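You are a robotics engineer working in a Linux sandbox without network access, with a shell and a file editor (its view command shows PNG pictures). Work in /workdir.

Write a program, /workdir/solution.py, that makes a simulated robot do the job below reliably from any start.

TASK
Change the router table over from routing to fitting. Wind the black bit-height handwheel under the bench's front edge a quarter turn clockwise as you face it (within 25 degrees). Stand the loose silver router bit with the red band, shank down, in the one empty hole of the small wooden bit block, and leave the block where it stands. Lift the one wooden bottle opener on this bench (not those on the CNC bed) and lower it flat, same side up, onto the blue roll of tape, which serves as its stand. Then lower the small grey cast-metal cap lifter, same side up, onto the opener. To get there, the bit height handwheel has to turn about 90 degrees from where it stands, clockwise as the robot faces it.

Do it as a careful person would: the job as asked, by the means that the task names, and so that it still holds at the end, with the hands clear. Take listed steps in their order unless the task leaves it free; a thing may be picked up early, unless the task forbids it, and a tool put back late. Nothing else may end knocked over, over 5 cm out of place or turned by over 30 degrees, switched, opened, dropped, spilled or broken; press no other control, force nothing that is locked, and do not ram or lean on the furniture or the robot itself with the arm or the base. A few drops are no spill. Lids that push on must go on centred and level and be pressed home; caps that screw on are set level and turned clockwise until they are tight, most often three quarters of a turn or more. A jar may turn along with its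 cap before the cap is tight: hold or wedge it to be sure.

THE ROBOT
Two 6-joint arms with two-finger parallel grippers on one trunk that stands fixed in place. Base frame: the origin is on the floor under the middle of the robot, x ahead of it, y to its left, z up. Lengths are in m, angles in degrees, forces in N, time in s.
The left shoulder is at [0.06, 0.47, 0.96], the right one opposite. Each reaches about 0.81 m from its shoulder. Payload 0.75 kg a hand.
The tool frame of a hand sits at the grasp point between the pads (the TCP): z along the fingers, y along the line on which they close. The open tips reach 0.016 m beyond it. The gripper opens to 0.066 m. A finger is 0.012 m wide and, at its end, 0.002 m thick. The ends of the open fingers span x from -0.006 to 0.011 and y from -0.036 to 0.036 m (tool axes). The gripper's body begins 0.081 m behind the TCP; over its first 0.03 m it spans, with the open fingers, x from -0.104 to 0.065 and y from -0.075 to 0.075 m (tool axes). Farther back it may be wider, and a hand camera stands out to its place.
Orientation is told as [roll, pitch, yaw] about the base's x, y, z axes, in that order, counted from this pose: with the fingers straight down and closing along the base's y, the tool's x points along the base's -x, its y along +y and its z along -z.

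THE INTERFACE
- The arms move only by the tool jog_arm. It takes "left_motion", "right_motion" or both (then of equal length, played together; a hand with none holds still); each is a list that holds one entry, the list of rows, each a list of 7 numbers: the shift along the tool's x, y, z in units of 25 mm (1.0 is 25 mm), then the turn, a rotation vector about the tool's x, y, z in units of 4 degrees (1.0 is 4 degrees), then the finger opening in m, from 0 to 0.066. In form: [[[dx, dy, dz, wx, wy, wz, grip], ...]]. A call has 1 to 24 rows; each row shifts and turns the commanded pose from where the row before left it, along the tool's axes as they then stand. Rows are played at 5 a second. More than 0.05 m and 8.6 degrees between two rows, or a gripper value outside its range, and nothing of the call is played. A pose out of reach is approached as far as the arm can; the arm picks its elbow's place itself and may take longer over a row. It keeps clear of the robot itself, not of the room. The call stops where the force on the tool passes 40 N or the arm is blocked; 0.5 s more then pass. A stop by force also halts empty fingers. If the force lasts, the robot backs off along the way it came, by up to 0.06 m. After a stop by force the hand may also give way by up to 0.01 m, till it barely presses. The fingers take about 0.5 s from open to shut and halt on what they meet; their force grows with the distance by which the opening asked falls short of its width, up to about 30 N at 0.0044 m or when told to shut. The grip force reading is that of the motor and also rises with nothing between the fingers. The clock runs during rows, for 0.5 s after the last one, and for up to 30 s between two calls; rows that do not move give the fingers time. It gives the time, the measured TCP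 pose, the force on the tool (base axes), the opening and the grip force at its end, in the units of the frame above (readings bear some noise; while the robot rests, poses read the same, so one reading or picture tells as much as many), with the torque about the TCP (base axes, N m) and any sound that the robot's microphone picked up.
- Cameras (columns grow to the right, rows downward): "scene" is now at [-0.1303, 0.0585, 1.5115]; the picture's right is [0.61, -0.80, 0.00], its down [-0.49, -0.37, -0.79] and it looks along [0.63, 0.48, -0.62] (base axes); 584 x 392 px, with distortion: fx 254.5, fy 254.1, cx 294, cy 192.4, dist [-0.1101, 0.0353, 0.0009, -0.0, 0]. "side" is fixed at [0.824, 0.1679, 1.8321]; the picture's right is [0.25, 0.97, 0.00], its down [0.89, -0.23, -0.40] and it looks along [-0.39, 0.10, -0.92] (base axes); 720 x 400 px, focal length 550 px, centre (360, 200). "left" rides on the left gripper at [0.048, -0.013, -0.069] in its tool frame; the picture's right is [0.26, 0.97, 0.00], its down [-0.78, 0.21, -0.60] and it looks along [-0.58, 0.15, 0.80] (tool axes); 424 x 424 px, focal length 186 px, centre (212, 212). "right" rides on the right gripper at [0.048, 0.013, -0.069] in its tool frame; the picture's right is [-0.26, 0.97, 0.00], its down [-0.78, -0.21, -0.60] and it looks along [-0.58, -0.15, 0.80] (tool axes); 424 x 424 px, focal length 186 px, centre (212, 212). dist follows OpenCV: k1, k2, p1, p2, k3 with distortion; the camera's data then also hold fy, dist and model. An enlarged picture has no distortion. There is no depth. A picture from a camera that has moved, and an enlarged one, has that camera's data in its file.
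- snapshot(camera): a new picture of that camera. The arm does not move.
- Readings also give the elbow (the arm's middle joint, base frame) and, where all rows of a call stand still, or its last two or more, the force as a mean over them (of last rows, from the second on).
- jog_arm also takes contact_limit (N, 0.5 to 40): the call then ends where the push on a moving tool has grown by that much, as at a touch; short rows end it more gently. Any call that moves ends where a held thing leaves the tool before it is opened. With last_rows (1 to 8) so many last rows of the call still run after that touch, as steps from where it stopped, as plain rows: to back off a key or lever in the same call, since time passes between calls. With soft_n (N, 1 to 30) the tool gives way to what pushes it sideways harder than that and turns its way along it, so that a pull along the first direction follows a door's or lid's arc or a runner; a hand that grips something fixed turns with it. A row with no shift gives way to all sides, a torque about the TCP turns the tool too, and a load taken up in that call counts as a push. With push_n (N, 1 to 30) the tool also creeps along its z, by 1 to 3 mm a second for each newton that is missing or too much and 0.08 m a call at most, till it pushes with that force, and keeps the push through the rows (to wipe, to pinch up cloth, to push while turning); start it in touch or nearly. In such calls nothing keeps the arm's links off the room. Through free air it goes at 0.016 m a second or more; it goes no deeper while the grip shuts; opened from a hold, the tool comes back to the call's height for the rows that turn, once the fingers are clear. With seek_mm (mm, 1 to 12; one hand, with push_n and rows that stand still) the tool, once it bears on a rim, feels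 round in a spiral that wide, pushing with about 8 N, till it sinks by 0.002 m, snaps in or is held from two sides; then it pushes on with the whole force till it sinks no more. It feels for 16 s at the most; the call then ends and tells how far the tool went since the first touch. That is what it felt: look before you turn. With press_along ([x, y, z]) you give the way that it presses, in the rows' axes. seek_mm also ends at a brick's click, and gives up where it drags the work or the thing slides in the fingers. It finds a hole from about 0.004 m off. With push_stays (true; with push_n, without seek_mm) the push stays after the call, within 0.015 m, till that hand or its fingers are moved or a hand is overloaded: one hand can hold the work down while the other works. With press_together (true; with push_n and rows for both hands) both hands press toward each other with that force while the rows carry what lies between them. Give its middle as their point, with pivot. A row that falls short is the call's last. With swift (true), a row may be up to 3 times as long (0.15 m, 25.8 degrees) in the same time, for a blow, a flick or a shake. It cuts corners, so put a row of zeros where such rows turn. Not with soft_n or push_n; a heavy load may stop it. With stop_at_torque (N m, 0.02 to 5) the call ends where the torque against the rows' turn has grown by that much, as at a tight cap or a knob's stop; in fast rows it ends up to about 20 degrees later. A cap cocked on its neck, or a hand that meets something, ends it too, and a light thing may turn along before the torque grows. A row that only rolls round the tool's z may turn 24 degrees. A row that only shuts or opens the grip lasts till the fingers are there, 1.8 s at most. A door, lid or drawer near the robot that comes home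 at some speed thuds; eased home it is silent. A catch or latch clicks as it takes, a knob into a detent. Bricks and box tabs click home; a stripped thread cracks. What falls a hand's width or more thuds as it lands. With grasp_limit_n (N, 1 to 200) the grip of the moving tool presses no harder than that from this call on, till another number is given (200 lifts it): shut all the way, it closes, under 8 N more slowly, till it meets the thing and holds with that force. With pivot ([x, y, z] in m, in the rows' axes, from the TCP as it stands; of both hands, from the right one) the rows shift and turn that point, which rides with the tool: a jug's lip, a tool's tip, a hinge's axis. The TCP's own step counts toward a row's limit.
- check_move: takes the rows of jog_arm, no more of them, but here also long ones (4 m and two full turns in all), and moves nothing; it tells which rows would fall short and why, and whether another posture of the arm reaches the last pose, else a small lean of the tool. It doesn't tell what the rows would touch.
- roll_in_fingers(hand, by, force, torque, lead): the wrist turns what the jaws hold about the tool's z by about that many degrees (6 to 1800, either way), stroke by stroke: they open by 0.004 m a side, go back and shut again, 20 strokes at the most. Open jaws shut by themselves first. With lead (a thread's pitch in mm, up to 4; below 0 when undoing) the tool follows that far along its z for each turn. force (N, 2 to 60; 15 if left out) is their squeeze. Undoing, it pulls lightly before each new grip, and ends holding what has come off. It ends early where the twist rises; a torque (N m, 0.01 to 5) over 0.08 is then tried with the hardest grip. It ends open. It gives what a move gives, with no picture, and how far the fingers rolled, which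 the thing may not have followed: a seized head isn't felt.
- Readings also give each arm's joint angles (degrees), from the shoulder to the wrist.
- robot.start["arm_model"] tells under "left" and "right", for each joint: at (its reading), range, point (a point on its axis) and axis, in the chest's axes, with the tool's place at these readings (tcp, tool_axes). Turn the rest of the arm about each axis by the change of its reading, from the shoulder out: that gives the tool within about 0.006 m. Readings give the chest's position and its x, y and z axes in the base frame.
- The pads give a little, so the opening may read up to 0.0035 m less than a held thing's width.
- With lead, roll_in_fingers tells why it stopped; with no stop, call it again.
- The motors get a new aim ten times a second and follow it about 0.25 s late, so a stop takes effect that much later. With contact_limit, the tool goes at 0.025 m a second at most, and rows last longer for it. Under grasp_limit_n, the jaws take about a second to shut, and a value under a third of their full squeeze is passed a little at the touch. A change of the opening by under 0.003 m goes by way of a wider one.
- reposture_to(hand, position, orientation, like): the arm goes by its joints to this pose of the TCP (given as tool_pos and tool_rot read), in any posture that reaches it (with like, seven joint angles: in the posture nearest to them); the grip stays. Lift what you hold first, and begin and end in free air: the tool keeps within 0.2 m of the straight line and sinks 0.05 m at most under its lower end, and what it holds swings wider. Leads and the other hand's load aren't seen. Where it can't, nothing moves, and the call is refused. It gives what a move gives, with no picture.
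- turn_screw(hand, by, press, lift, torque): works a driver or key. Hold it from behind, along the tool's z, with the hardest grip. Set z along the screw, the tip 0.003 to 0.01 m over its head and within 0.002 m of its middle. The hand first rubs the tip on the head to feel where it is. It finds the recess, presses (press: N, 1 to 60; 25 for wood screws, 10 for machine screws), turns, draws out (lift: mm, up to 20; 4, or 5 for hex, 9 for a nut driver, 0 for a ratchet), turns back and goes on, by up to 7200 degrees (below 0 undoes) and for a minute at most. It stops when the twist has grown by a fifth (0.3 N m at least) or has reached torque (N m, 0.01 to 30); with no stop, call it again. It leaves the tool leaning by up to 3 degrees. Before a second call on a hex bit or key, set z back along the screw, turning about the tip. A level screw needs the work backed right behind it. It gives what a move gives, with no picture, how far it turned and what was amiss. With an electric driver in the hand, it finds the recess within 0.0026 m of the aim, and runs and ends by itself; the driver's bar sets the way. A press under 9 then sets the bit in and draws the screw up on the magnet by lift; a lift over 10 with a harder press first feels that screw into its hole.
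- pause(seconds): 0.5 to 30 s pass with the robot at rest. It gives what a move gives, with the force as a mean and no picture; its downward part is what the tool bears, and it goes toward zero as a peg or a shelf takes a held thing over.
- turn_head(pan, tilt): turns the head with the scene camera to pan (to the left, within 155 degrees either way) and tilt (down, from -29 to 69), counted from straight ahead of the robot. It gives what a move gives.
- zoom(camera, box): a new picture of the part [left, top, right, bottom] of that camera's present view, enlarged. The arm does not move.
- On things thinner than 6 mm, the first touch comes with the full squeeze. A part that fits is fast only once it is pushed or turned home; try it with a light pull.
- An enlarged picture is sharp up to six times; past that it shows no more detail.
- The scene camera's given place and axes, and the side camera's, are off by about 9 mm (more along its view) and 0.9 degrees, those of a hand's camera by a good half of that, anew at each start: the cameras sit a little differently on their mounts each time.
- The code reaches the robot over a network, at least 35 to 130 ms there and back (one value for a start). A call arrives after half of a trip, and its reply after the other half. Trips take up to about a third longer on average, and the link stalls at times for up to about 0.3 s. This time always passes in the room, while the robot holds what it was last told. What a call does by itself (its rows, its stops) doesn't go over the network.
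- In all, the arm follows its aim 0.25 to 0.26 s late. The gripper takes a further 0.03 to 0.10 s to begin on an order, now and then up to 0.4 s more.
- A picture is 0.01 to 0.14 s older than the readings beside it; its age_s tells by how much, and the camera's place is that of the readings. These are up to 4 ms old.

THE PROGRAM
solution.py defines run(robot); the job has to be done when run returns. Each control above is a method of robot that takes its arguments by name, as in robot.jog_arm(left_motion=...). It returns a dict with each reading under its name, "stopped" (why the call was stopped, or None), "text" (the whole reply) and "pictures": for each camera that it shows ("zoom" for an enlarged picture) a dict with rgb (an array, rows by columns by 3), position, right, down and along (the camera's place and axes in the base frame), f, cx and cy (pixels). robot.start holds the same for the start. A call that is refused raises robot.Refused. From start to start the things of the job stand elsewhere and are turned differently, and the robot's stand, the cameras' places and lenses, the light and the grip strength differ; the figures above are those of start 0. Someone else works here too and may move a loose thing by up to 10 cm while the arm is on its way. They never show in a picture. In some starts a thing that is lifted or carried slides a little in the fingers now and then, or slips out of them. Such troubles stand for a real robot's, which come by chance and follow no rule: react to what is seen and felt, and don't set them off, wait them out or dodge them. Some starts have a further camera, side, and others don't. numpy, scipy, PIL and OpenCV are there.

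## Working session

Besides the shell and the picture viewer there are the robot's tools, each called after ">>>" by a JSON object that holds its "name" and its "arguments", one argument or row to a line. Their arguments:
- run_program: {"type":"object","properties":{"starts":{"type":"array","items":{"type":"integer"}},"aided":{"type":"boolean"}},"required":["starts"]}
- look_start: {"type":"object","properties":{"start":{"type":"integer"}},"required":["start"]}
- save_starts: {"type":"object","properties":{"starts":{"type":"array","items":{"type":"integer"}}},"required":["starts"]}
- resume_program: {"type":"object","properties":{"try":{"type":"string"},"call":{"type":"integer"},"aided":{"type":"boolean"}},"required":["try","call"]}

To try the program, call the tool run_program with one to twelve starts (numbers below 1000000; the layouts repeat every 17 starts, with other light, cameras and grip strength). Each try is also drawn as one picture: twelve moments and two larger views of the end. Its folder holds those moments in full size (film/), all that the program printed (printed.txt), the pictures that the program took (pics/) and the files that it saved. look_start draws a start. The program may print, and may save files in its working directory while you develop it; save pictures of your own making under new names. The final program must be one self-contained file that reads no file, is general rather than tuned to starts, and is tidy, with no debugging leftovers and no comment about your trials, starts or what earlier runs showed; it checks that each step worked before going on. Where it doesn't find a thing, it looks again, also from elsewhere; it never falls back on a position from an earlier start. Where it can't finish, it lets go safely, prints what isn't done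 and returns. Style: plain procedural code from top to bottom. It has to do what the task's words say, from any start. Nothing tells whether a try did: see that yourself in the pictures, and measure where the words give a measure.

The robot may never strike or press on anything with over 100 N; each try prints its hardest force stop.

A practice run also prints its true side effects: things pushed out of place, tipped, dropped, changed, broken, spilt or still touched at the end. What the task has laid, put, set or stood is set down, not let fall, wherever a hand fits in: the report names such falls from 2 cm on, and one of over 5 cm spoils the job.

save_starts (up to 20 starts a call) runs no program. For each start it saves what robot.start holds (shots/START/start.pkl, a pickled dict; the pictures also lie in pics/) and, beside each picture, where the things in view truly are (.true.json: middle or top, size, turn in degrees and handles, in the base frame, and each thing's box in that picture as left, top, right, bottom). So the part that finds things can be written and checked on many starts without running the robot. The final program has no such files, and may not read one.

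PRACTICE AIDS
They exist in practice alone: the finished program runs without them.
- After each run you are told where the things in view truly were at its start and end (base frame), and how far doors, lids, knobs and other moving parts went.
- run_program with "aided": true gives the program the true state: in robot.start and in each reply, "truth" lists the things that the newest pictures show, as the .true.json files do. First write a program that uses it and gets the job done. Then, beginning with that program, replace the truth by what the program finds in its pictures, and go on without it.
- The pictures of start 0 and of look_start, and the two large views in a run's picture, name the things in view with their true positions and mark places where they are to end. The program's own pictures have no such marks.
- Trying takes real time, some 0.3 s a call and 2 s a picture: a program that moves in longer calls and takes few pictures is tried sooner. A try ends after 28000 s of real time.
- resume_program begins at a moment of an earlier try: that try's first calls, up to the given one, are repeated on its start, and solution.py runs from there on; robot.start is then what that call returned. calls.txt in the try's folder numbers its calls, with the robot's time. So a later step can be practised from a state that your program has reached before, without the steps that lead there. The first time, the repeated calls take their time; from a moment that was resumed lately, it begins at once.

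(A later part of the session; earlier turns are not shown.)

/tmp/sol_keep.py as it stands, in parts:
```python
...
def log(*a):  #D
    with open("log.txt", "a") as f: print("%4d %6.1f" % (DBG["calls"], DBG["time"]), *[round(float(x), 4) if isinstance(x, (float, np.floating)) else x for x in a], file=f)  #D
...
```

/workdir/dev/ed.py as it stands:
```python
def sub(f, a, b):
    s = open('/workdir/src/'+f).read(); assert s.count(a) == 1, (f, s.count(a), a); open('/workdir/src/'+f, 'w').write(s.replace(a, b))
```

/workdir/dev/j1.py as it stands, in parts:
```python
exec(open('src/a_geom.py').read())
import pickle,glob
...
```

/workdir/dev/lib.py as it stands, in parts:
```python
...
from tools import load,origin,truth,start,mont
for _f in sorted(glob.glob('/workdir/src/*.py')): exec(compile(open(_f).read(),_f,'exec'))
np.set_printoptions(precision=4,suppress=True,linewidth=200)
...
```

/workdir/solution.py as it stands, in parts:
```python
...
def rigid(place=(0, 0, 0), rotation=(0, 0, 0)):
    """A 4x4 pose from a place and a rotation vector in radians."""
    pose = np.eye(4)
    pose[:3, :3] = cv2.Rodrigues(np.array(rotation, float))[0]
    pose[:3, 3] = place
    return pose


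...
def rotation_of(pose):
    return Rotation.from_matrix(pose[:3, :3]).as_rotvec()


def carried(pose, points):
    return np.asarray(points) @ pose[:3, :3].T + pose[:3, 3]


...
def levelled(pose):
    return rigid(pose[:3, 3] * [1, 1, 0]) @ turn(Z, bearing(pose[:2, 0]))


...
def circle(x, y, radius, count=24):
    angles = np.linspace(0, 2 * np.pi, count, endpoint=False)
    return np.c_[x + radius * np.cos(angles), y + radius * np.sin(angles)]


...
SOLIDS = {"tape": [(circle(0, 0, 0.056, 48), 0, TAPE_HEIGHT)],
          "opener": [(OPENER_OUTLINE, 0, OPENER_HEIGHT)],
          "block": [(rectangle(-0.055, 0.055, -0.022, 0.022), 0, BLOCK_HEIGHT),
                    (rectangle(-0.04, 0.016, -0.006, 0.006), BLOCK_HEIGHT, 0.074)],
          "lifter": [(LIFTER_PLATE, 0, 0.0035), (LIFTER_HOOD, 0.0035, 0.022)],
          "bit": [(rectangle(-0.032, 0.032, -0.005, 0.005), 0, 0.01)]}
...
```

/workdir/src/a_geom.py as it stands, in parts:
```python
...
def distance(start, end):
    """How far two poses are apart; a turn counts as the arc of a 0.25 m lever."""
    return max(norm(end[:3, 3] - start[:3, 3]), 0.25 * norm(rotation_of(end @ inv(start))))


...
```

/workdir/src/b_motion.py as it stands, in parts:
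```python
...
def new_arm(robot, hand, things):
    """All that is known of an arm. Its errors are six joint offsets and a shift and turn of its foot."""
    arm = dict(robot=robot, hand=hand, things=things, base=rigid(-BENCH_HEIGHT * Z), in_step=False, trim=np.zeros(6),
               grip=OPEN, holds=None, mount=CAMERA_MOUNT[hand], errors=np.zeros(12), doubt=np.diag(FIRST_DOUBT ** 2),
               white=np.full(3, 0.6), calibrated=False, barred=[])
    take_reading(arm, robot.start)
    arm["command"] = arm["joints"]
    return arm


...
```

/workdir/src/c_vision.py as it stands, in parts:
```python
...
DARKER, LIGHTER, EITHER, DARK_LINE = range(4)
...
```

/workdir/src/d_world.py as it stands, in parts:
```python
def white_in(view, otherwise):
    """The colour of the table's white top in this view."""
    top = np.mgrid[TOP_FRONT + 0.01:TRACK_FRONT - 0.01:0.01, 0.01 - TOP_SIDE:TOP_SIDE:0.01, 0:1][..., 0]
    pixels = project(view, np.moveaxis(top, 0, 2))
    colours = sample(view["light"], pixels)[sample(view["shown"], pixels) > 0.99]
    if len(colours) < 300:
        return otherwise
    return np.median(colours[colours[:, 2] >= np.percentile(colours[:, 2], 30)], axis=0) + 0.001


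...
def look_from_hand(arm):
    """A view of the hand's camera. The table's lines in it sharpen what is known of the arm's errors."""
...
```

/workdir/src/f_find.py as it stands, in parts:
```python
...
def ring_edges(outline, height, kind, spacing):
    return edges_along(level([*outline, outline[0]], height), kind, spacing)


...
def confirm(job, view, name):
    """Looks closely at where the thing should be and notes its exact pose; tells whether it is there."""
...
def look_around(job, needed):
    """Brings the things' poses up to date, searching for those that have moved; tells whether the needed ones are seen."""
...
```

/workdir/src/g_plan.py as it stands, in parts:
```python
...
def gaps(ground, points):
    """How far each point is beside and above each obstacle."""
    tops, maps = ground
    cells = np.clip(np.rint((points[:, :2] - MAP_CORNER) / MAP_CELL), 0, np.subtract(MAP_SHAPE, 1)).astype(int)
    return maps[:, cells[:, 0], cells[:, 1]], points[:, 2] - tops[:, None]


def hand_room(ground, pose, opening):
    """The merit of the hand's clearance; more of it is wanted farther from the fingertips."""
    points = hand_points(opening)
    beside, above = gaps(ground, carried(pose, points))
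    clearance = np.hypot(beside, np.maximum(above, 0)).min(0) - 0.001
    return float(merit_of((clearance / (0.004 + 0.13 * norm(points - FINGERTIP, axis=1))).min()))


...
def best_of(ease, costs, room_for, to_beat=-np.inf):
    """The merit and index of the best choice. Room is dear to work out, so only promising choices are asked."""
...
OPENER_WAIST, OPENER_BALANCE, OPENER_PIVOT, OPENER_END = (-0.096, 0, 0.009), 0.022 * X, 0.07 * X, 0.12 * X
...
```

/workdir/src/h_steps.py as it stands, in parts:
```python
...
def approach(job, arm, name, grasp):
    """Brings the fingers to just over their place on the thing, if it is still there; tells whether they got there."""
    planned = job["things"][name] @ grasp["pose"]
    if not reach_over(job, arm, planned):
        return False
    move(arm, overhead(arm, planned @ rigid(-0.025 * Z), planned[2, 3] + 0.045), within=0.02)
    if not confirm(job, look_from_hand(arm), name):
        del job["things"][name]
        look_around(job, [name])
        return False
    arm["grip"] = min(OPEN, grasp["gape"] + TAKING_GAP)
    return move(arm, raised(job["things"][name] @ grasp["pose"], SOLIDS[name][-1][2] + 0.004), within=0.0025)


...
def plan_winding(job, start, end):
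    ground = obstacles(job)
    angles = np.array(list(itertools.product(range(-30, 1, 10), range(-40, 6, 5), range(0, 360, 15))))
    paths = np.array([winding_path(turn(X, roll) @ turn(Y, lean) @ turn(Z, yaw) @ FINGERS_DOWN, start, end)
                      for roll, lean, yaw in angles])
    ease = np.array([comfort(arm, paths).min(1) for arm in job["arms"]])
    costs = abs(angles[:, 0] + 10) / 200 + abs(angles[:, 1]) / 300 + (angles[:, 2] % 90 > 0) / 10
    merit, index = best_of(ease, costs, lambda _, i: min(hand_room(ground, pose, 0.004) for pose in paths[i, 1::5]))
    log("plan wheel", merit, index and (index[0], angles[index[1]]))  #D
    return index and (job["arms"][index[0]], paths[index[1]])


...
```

```bash
cd /workdir; cp -r src /tmp/src_v9; cd dev; python3 - <<'E'
from ed import sub
sub('d_world.py','''    if len(colours) < 300:
        return otherwise''','''    log("  white", len(colours))  #D
    if len(colours) < 50:
        return otherwise''')
sub('h_steps.py','''    if not confirm(job, look_from_hand(arm), name):
        del job["things"][name]
        look_around(job, [name])
        return False
''','''    if not confirm(job, look_from_hand(arm), name) and name not in arm["overlooks"]:
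        before = job["things"].pop(name)
        if look_around(job, [name]) and distance(before, job["things"][name]) < 0.01:
            arm["overlooks"].append(name)
        return False
''')
sub('a_geom.py','calibrated=False, barred=[])','calibrated=False, barred=[], overlooks=[])')
E
cd ..; grep -n "PLAN\|match opener\|^ *[0-9]* *[0-9.]* things" runs/039_start5114/log.txt | cut -c1-260 | head -50
```

```text
5:  16   17.3   match opener 0.91 1.0 [-3.3124 -4.8666  0.    ] [0.     0.     0.6458]
23:  24   17.3 things {'tape': (-0.1841, 0.2645, 0.0, -1), 'opener': (-0.3333, 0.3576, 0.0, -89), 'block': (-0.2554, -0.0199, 0.0, -90), 'lifter': (-0.1884, 0.1159, 0.0, 69), 'bit': (-0.3036, 0.0628, 0.0, 4)} missing []
37:  48   71.2   match opener 0.93 1.0 [-0.029 -0.145  0.   ] [ 0.      0.     -0.0477]
41:  51   71.2 things {'tape': (-0.1841, 0.2645, 0.0, -1), 'opener': (-0.3333, 0.3575, 0.0, -89), 'block': (-0.2554, -0.02, 0.0, -90), 'lifter': (-0.1883, 0.116, 0.0, 69), 'bit': (-0.3036, 0.0628, 0.0, 4)} missing []
42:  51   71.2 PLAN bit carry 0.5353 right (0, -45, 5, 0) [-0.235 -0.2    0.   ] -60 [1.   0.87 1.  ]
85:  77  116.9   match opener 0.92 1.0 [ 0.0012 -0.0249  0.    ] [ 0.     0.    -0.005]
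89:  83  125.1 things {'tape': (-0.1841, 0.2645, 0.0, -1), 'opener': (-0.3333, 0.3575, 0.0, -89), 'block': (-0.2554, -0.02, 0.0, -90), 'lifter': (-0.1883, 0.116, 0.0, 69), 'bit': (-0.2374, -0.1961, 0.0, -59)} missing []
90:  83  125.1 PLAN bit place 0.9885 right (0, 30, 0, 0) [-0.2554 -0.0516  0.0469] 90 [1.   0.99 1.  ]
140: 129  190.3   match opener 0.93 1.0 [-0.0036  0.0032  0.    ] [0.     0.     0.0038]
143: 131  190.3 things {'tape': (-0.1841, 0.2645, 0.0, -1), 'opener': (-0.3333, 0.3575, 0.0, -89), 'block': (-0.2557, -0.0201, 0.0, -90), 'lifter': (-0.1882, 0.116, 0.0, 69)} missing []
146: 134  190.3   match opener 0.93 1.0 [-0.0004  0.0015  0.    ] [0.     0.     0.0012]
149: 136  190.3 things {'tape': (-0.1841, 0.2645, 0.0, -2), 'opener': (-0.3333, 0.3575, 0.0, -89), 'block': (-0.2556, -0.0202, 0.0, -90), 'lifter': (-0.1883, 0.116, 0.0, 69)} missing []
150: 136  190.3 PLAN opener place 0.4883 left (0, -30, 0, 0) [-0.1841  0.2645  0.025 ] -9 [0.84 0.79 1.  ]
158: 151  214.9   match opener 0.1 1.0 [ 2.3722 -4.7806  0.    ] [0.     0.     2.5578]
159: 151  214.9   match opener 0.11 1.0 [-0.1237 -0.0266  0.3046] [ 0.0027 -0.0884  0.0115]
164: 159  222.9   match opener 0.88 1.0 [-5.3894 -3.9596  0.    ] [ 0.      0.     -0.0962]
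165: 159  222.9 things {'tape': (-0.1841, 0.2645, 0.0, -1), 'block': (-0.2556, -0.0202, 0.0, -90), 'lifter': (-0.1882, 0.116, 0.0, 69), 'opener': (-0.3429, 0.286, 0.0, -90)} missing []
167: 161  222.9   match opener 0.91 1.0 [-0.0265 -0.14    0.    ] [ 0.      0.     -0.0099]
170: 163  222.9 things {'tape': (-0.1841, 0.2645, 0.0, -1), 'block': (-0.2556, -0.0202, 0.0, -90), 'lifter': (-0.1882, 0.116, 0.0, 69), 'opener': (-0.3429, 0.2859, 0.0, -90)} missing []
171: 163  222.9 PLAN opener place 0.3168 left (0, -32, 0, 0) [-0.1841  0.2645  0.025 ] 0 [0.92 0.79 1.  ]
174: 169  236.2   match opener 0.67 1.0 [ 0.8814 -0.0701  0.    ] [0.     0.     0.6734]
175: 169  236.2   match opener 0.96 1.0 [-0.2385  1.6097  2.0216] [ 0.4935  0.1944 -0.4425]
181: 175  245.7   match opener 0.84 1.0 [0.275  5.1762 1.4827] [0.0419 0.3517 0.089 ]
184: 178  249.4   match opener 0.82 1.0 [ 0.1344 -0.0746 -0.0635] [ 0.0265 -0.1993  0.0162]
187: 181  252.9   match opener 0.82 1.0 [-0.0381  0.0398 -0.119 ] [ 0.0568  0.0437 -0.0099]
190: 184  256.5   match opener 0.88 1.0 [ 0.0366 -0.0064 -0.0274] [ 0.0362 -0.1017 -0.0238]
193: 187  260.1   match opener 0.9 1.0 [-0.0686  0.0035 -0.0775] [ 0.0236  0.0551 -0.0025]
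196: 190  263.6   match opener 0.88 1.0 [-0.052  -0.0528  0.0328] [-0.1418  0.131   0.041 ]
198: 193  267.0   match opener 0.91 1.0 [-0.0046  0.0351 -0.0294] [-0.0331  0.063   0.047 ]
200: 196  270.6   match opener 0.87 1.0 [ 0.063   0.1272 -0.0682] [ 0.0696 -0.0124  0.0577]
202: 199  274.3   match opener 0.91 1.0 [-0.0095  0.1176 -0.0351] [0.0807 0.0097 0.0243]
204: 202  278.2   match opener 0.93 1.0 [-0.0171  0.0539 -0.0569] [0.0093 0.0212 0.026 ]
208: 207  279.7   match opener 0.92 1.0 [-0.0081 -0.0242 -0.0045] [ 0.043   0.0087 -0.0126]
213: 215  294.8   match opener 0.8 1.0 [1.0965 0.4767 0.    ] [ 0.      0.     -0.1348]
216: 219  294.8 things {'tape': (-0.1841, 0.2645, 0.0, -1), 'block': (-0.2556, -0.0201, 0.0, -90), 'lifter': (-0.1882, 0.116, 0.0, 69), 'opener': (-0.183, 0.265, 0.025, 0)} missing ['tape']
218: 221  294.8   match opener 0.78 1.0 [-0.0375  0.0284  0.    ] [ 0.      0.     -0.0326]
221: 225  294.8 things {'tape': (-0.1841, 0.2645, 0.0, -1), 'block': (-0.2556, -0.0201, 0.0, -90), 'lifter': (-0.1883, 0.116, 0.0, 69), 'opener': (-0.183, 0.2651, 0.025, 0)} missing ['tape']
222: 225  294.8 PLAN lifter place 0.4933 left (180, -20, 12, 15) [-0.183   0.2651  0.044 ] 69 [1. 1. 1.]
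235: 240  323.3   match opener 0.82 1.0 [ 0.1426 -0.0874  0.    ] [0.     0.     0.0618]
243: 251  340.6   match opener 0.78 1.0 [-0.1602  0.083   0.    ] [ 0.      0.     -0.0729]
246: 255  340.6 things {'tape': (-0.1841, 0.2645, 0.0, -1), 'block': (-0.2556, -0.0202, 0.0, -90), 'lifter': (-0.1836, 0.2652, 0.044, 71), 'opener': (-0.1831, 0.265, 0.025, 0)} missing ['tape']
249: 258  340.6   match opener 0.85 1.0 [ 0.0892 -0.1249  0.    ] [0.   0.   0.24]
252: 262  340.6 things {'tape': (-0.1841, 0.2645, 0.0, -1), 'block': (-0.2556, -0.0201, 0.0, -90), 'lifter': (-0.1837, 0.2652, 0.044, 71), 'opener': (-0.183, 0.2649, 0.025, 0)} missing ['tape']
255: 265  340.6   match opener 0.78 1.0 [-0.0795  0.1236  0.    ] [ 0.      0.     -0.2259]
258: 269  340.6 things {'tape': (-0.1841, 0.2645, 0.0, -1), 'block': (-0.2556, -0.0201, 0.0, -90), 'lifter': (-0.1837, 0.2652, 0.044, 70), 'opener': (-0.183, 0.265, 0.025, 0)} missing ['tape']
260: 271  340.6   match opener 0.87 1.0 [ 0.1045 -0.1403  0.    ] [0.     0.     0.2277]
263: 275  340.6 things {'tape': (-0.1841, 0.2645, 0.0, -1), 'block': (-0.2556, -0.0201, 0.0, -90), 'lifter': (-0.1837, 0.2652, 0.044, 70), 'opener': (-0.1829, 0.2649, 0.025, 0)} missing ['tape']Traceback (most recent call last):
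  File "<stdin>", line 16, in <module>
  File "/workdir/dev/ed.py", line 2, in sub
    s = open('/workdir/src/'+f).read(); assert s.count(a) == 1, (f, s.count(a), a); open('/workdir/src/'+f, 'w').write(s.replace(a, b))
                                               ^^^^^^^^^^^^^^^
AssertionError: ('a_geom.py', 0, 'calibrated=False, barred=[])')
```

```bash
cd /workdir; grep -n "barred" src/*; cd dev; python3 - <<'E'
from ed import sub
import glob
f=[g.split('/')[-1] for g in glob.glob('/workdir/src/*.py') if 'barred=[])' in open(g).read()][0]
sub(f,'barred=[])','barred=[], overlooks=[])')
sub('h_steps.py','''    """Brings the fingers to just over their place on the thing, if it is still there; tells whether they got there."""
''','''    """Brings the fingers to just over their place on the thing, if it is still there; tells whether they got there.

    If the hand's camera overlooks a thing that the head then finds unmoved, the head's word counts from there on."""
''')
E
cd ..; ./build.sh; grep -n "overlooks" solution.py
```

```text
src/b_motion.py:14:               white=np.full(3, 0.6), calibrated=False, barred=[])
src/b_motion.py:74:            arm["barred"].append(arm["joints"])
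src/g_plan.py:69:    return merit_of(share) - sum(abs(joints - stuck).max(-1) < 20 for stuck in arm["barred"])
1814 solution.py
126:               white=np.full(3, 0.6), calibrated=False, barred=[], overlooks=[])
1312:    If the hand's camera overlooks a thing that the head then finds unmoved, the head's word counts from there on."""
1317:    if not confirm(job, look_from_hand(arm), name) and name not in arm["overlooks"]:
1320:            arm["overlooks"].append(name)
```

>>> {"name": "run_program", "arguments": {
  "starts": [5118],
  "aided": true
}}

```text
start 5118: the program ran to its end; ended at 409 s after 293 calls; force stops 0; side effects: none; picture: runs/040_start5118/film.png
truly, at the start (base frame, m): bit height handwheel middle [0.475, -0.16, 0.749], turned to -0.0 degrees (shut 0.0, open 360.0); straight bit middle [0.572, 0.142, 0.834], turned 90.0 degrees; fourth bit hole top [0.62, 0.024, 0.838], turned 0.0 degrees; rounded bottle opener middle [0.55, 0.41, 0.839], turned -90.0 degrees; masking tape middle [0.691, 0.345, 0.842], turned -90.0 degrees; cast cap lifter middle [0.669, 0.174, 0.841], turned -30.0 degrees; ball-nose bit middle [0.62, 0.048, 0.871], turned 0.0 degrees; v-groove bit middle [0.62, 0.072, 0.869], turned 0.0 degrees; bit block middle [0.62, 0.06, 0.845], turned -90.0 degrees
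truly, at the end (base frame, m): bit height handwheel middle [0.475, -0.164, 0.745], turned to 86.2 degrees (shut 0.0, open 360.0); straight bit middle [0.619, 0.022, 0.87], turned 82.0 degrees; fourth bit hole top [0.62, 0.022, 0.838], turned 0.0 degrees; rounded bottle opener middle [0.693, 0.343, 0.864], turned 20.0 degrees; masking tape middle [0.692, 0.345, 0.842], turned -90.0 degrees; cast cap lifter middle [0.694, 0.344, 0.885], turned -39.0 degrees
truly, parts that move: bit height handwheel turns from 0 (shut) to 360 (open) degrees: -0 at the start, -0 to 86.2 on the way, 86.2 at the end; router switch turns from 0 (shut) to 30 (open) degrees: -0 at the start, -0 to -0 on the way, -0 at the end; sander pad turns from 0 (shut) to 360 (open) degrees: -0 at the start, -0 to -0 on the way, -0 at the end; infeed featherboard knob turns from 0 (shut) to 180 (open) degrees: 0 at the start, 0 to 0 on the way, 0 at the end; infeed featherboard slides from 0 (shut) to 22 (open) mm: 0 at the start, 0 to 0 on the way, 0 at the end; round-over bit turns from 0 (shut) to 360 (open) degrees: 0 at the start, 0 to 0 on the way, 0 at the end; guide bearing turns from 0 (shut) to 360 (open) degrees: 0 at the start, 0 to 0 on the way, 0 at the end; outfeed featherboard knob turns from 0 (shut) to 180 (open) degrees: 0 at the start, 0 to 0 on the way, 0 at the end
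The job is done.
```

```bash
cd /workdir; grep -n "white\|match opener\|PLAN" runs/040_start5118/log.txt | cut -c1-200 | head -40; cat dev/dig.py
```

```text
2:  13   22.9   white 1394
6:  17   22.9   match opener 0.92 1.0 [-5.1988 -2.9572  0.    ] [0.     0.     0.0336]
27:  32   42.6   white 567
30:  37   56.9   white 300
38:  52   98.3   match opener 0.92 1.0 [-0.1235 -0.2327  0.    ] [ 0.      0.     -0.0172]
43:  55   98.3 PLAN bit carry 0.228 left (0, -45, 0, 0) [-0.365 -0.08   0.   ] -90 [0.89 0.95 1.  ]
48:  62  110.6   white 273
50:  65  115.5   white 276
92:  89  154.1   match opener 0.37 0.57 [12.6475  5.4584  0.    ] [ 0.      0.     -1.6094]
96:  95  163.9   match opener 0.92 1.0 [-0.0575  0.1366  0.    ] [0.     0.     0.0189]
106: 103  163.9 PLAN bit place 0.8203 right (0, 28, 0, 0) [-0.2534 -0.0523  0.0469] 60 [0.83 0.99 1.  ]
185: 163  264.2   match opener 0.93 1.0 [ 0.017  -0.0584  0.    ] [ 0.      0.     -0.0173]
191: 168  264.2   match opener 0.91 1.0 [-0.0093  0.0404  0.    ] [0.     0.     0.0148]
195: 170  264.2 PLAN opener place 0.5005 left (0, -32, 0, 0) [-0.1839  0.2647  0.025 ] 20 [1.   0.79 1.  ]
198: 176  276.4   match opener 0.76 1.0 [ 0.8882 -0.0833  0.    ] [ 0.      0.     -0.3454]
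199: 176  276.4   match opener 0.96 1.0 [-0.3339  1.3837  1.5051] [0.5141 0.0905 0.5157]
208: 185  291.8   match opener 0.91 1.0 [0.8331 5.2963 0.9154] [ 0.2328 -0.0192  0.1183]
211: 188  295.6   match opener 0.79 1.0 [-0.3077 -0.0705 -0.1112] [ 0.0342  0.289  -0.1146]
213: 191  299.2   match opener 0.81 1.0 [-0.0594 -0.044   0.2498] [-0.1895  0.3066  0.0118]
216: 194  302.6   match opener 0.89 1.0 [ 0.0962  0.083  -0.4073] [ 0.332  -0.349   0.0002]
219: 197  306.2   match opener 0.93 1.0 [ 0.0539 -0.0436  0.0031] [ 0.0676 -0.1825 -0.0209]
221: 200  309.9   match opener 0.92 1.0 [ 0.0309  0.041  -0.0083] [-0.0552  0.0939  0.0579]
223: 203  313.5   match opener 0.92 1.0 [ 0.0602  0.062  -0.0527] [-0.0182  0.0462  0.0515]
225: 206  317.1   match opener 0.93 1.0 [ 0.0646  0.0673 -0.0742] [-0.0377  0.0545  0.0409]
227: 209  320.9   match opener 0.92 1.0 [-0.1018 -0.1027 -0.1832] [ 0.0062  0.1199 -0.0534]
229: 212  325.3   match opener 0.92 1.0 [-0.1219  0.0611 -0.3268] [0.1573 0.2122 0.0249]
231: 215  328.9   match opener 0.94 1.0 [-0.012   0.0013  0.0069] [-0.0506 -0.0132  0.0026]
235: 220  330.4   match opener 0.94 1.0 [ 0.0078 -0.0156 -0.0297] [-0.0033  0.0167 -0.0002]
240: 228  346.4   match opener 0.85 1.0 [ 1.0883 -1.5521  0.    ] [ 0.      0.     -0.1438]
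245: 234  346.4   match opener 0.85 1.0 [ 0.0341 -0.031   0.    ] [ 0.      0.     -0.0318]
249: 238  346.4 PLAN lifter place 0.2042 left (0, -45, 12, 15) [-0.1828  0.2631  0.044 ] -38 [0.84 0.82 1.  ]
265: 257  385.4   match opener 0.85 1.0 [ 0.3207 -0.2677  0.    ] [ 0.      0.     -0.3265]
274: 269  404.9   match opener 0.85 1.0 [-0.3604  0.2715  0.    ] [0.     0.     0.3642]
280: 276  404.9   match opener 0.86 1.0 [ 0.0025 -0.0443  0.    ] [0.     0.     0.1589]
286: 283  404.9   match opener 0.84 1.0 [-0.0107  0.022   0.    ] [ 0.      0.     -0.0466]
291: 289  404.9   match opener 0.85 1.0 [0.0185 0.0025 0.    ] [ 0.      0.     -0.0053]
import sys,glob,re,numpy as np
for f in sorted(glob.glob(f'/workdir/runs/{sys.argv[1]}/log.txt'),key=lambda f:(f[14:17],int(f.split('start')[1].split('/')[0]))):
    L=[l.split() for l in open(f)]; L=[l for l in L if len(l)>2]; o=[]; tips=0
    for l in L:
        k=l[2]
        if k=='PLAN': o.append(l[3][:2]+{'True':'!','place':'!','drag':'>'}.get(l[4],'~'))
        if k=='plan': o.append('W')
        if k=='gripped': o.append('g')
        if k=='lifted' and (float(l[5])>2.5 or float(l[4])<0.003): o.append('tilt%.0f/w%.0f'%(float(l[5]),1e3*float(l[4])))
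        if k=='TIP': tips+=1
        if k=='STOP': t=' '.join(l); o.append('[%s@%s]'%('LOST' if 'left the tool' in t else 'FORCE' if 'force' in t else 'short' if 'short' in t else 'STOP',l[0]))
        if k=='support':
            v=np.array(re.findall(r'-?\d+\.?\d*',' '.join(l[4:])),float)
            if np.linalg.norm(v)>3: o.append('supp%.0f'%np.linalg.norm(v))
        if k=='SOUND' or k=='TEXT' and 'stopped' not in l[4]: o.append('{%s@%s}'%(' '.join(l[4:])[:40],l[0]))
    lk=[float(l[5]) for l in L if l[2]=='look']
    print(f.split('/')[-2],' '.join(o),'| tips',tips,'head %.2f'%min(float(l[3]) for l in L if l[2]=='head'),'mount %.2f'%min([float(l[4]) for l in L if l[2]=='mount']+[9]),'wheel %.2f'%min([float(l[4]) for l in L if l[2]=='wheel']+[9]),'badlooks %d/%d'%(sum(q<=0.45 for q in lk),len(lk)))
```

View /workdir/runs/040_start5118/film.png

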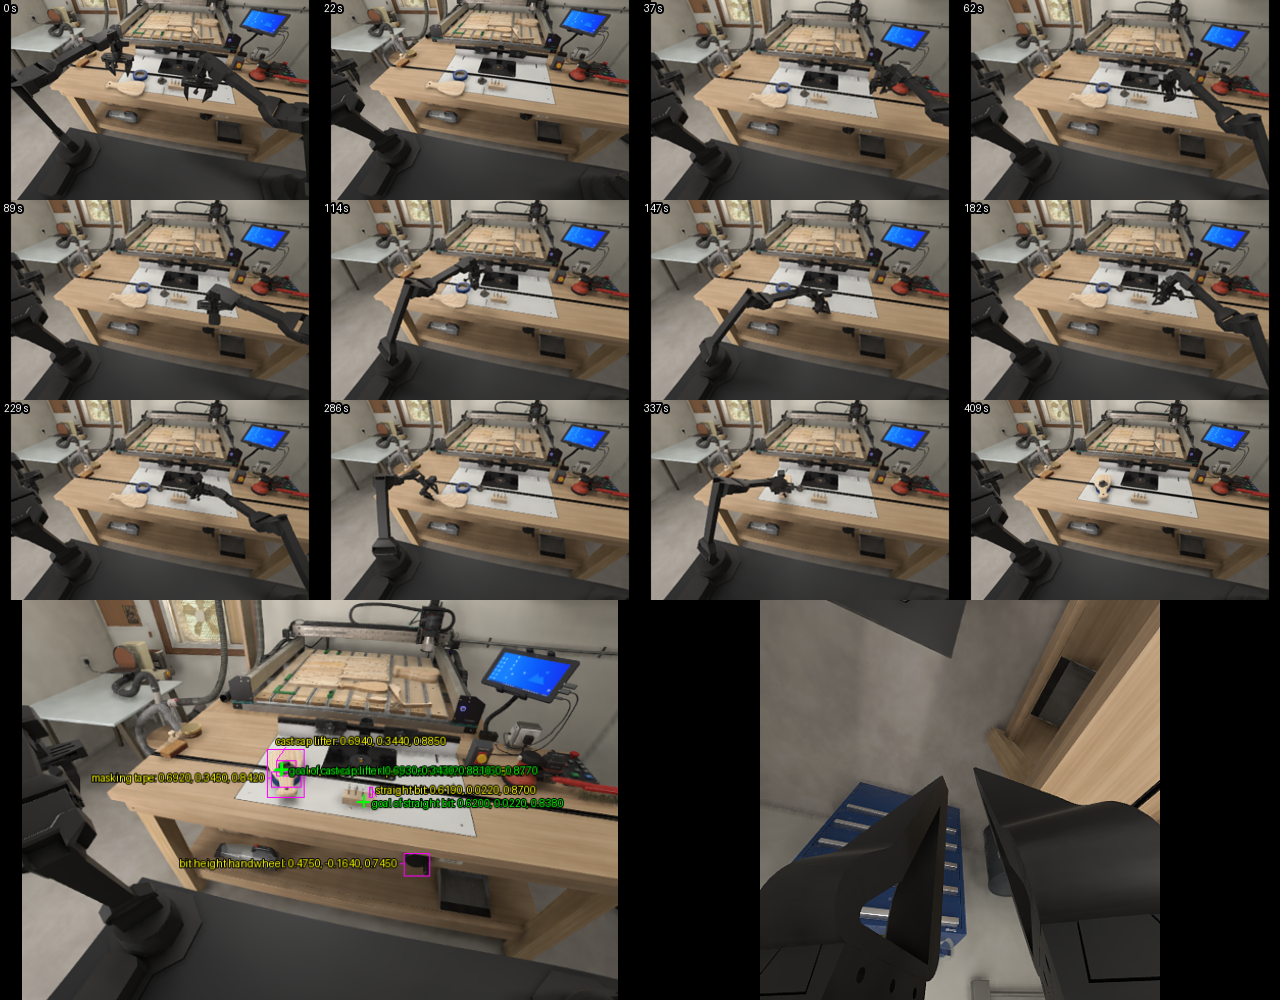

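```bash
cd /workdir; cat build.sh; ./build.sh final; awk 'length>120{print FILENAME": "FNR": "length": "$0}' solution.py; python3 -m pyflakes solution.py 2>&1 | head; python3 - <<'E'
import ast,re,collections
s=open('/workdir/solution.py').read(); t=ast.parse(s)
names=collections.Counter(n.id for n in ast.walk(t) if isinstance(n,ast.Name) and isinstance(n.ctx,ast.Load))
for n in t.body:
    if isinstance(n,ast.FunctionDef) and not names[n.name]: print('unused fn',n.name)
    if isinstance(n,ast.Assign):
        for x in ast.walk(n):
            if isinstance(x,ast.Name) and isinstance(x.ctx,ast.Store) and not names[x.id]: print('unused',x.id)
for f in ast.walk(t):
    if isinstance(f,ast.FunctionDef):
        loads={n.id for n in ast.walk(f) if isinstance(n,ast.Name) and isinstance(n.ctx,ast.Load)}
        st={n.id for n in ast.walk(f) if isinstance(n,ast.Name) and isinstance(n.ctx,ast.Store)}|{a.arg for a in f.args.args}
        if st-loads-{'_'}: print(f.name,st-loads-{'_'})
E
./build.sh
```

```text
#!/bin/bash
# build.sh [experiment.py]  -> debug build;  build.sh final -> clean build
cd /workdir
if [ "$1" = final ]; then cat src/*.py | grep -v '#D$' > solution.py
else cat src/*.py dev/debug.py $1 > solution.py; fi
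python3 -m py_compile solution.py && wc -l solution.py
1751 solution.py
solution.py: 333: 121:     pose = rigid(picture["position"], rotation_of(np.column_stack([picture[key] for key in ("right", "down", "along")])))
solution.py: 783: 123:         plate = np.vstack(parts + [ring_edges(circle(x, -0.021, 0.0025, 8), foot, EITHER, spacing) for x in (-0.02, 0.02)])
solution.py: 989: 121:     points = np.vstack(ring_edges(SOLIDS[name][0][0], 0, EITHER, 0.005)[:, :3] * np.linspace(0, 0.97, 12)[:, None, None])
solution.py: 991: 123:     plane = linprog(OPENER_BALANCE * (name == "opener") + Z, -points - Z, (above * (beside == 0)).min(0), bounds=(-1, 1)).x
solution.py: 1035: 123:     """Brings the things' poses up to date, searching for those that have moved; tells whether the needed ones are seen."""
solution.py: 1138: 122:     Each has the tool's pose in the thing's frame and the width between the fingers, before and after that, and a cost."""
solution.py: 1178: 121: # The way to shift each thing on the bench first, if it cannot well be placed from where it lies: where to, and how held.
python3.13: No module named pyflakes
unused fn run
plan_winding {'merit'}
1814 solution.py
```

```bash
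cd /workdir/dev; python3 - <<'E'
from ed import sub
sub('c_vision.py','''    pose = rigid(picture["position"], rotation_of(np.column_stack([picture[key] for key in ("right", "down", "along")])))
''','''    axes = np.column_stack([picture[key] for key in ("right", "down", "along")])
    pose = rigid(picture["position"], rotation_of(axes))
''')
sub('f_find.py','''        plate = np.vstack(parts + [ring_edges(circle(x, -0.021, 0.0025, 8), foot, EITHER, spacing) for x in (-0.02, 0.02)])
''','''        holes = [ring_edges(circle(x, -0.021, 0.0025, 8), foot, EITHER, spacing) for x in (-0.02, 0.02)]
        plate = np.vstack(parts + holes)
''')
sub('f_find.py','''    points = np.vstack(ring_edges(SOLIDS[name][0][0], 0, EITHER, 0.005)[:, :3] * np.linspace(0, 0.97, 12)[:, None, None])
    beside, above = gaps(ground, carried(levelled(pose), points))
    plane = linprog(OPENER_BALANCE * (name == "opener") + Z, -points - Z, (above * (beside == 0)).min(0), bounds=(-1, 1)).x
''','''    rim = ring_edges(SOLIDS[name][0][0], 0, EITHER, 0.005)[:, :3]
    points, balance = np.vstack(rim * np.linspace(0, 0.97, 12)[:, None, None]), OPENER_BALANCE * (name == "opener")
    beside, above = gaps(ground, carried(levelled(pose), points))
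    plane = linprog(balance + Z, -points - Z, (above * (beside == 0)).min(0), bounds=(-1, 1)).x
''')
sub('f_find.py','"""Brings the things\' poses up to date, searching for those that have moved; tells whether the needed ones are seen."""','"""Brings the things\' poses up to date and seeks those that have moved; tells whether the needed ones are seen."""')
sub('g_plan.py','''Each has the tool's pose in the thing's frame and the width between the fingers, before and after that, and a cost."""''','''Each has a cost, and the tool's pose in the thing's frame and the width gripped, both before and after that."""''')
sub('g_plan.py','''# The way to shift each thing on the bench first, if it cannot well be placed from where it lies: where to, and how held.''','''# The way to shift each thing first, if it cannot well be placed from where it lies: where to, and how held.''')
sub('h_steps.py','''    merit, index = best_of(ease, costs, lambda _, i: min(hand_room(ground, pose, 0.004) for pose in paths[i, 1::5]))
    log("plan wheel", merit, index''','''    _, index = best_of(ease, costs, lambda _, i: min(hand_room(ground, pose, 0.004) for pose in paths[i, 1::5]))
    log("plan wheel", _, index''')
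E
cd ..; ./build.sh final; awk 'length>120' solution.py; ./build.sh
```

```text
1754 solution.py
1817 solution.py
```

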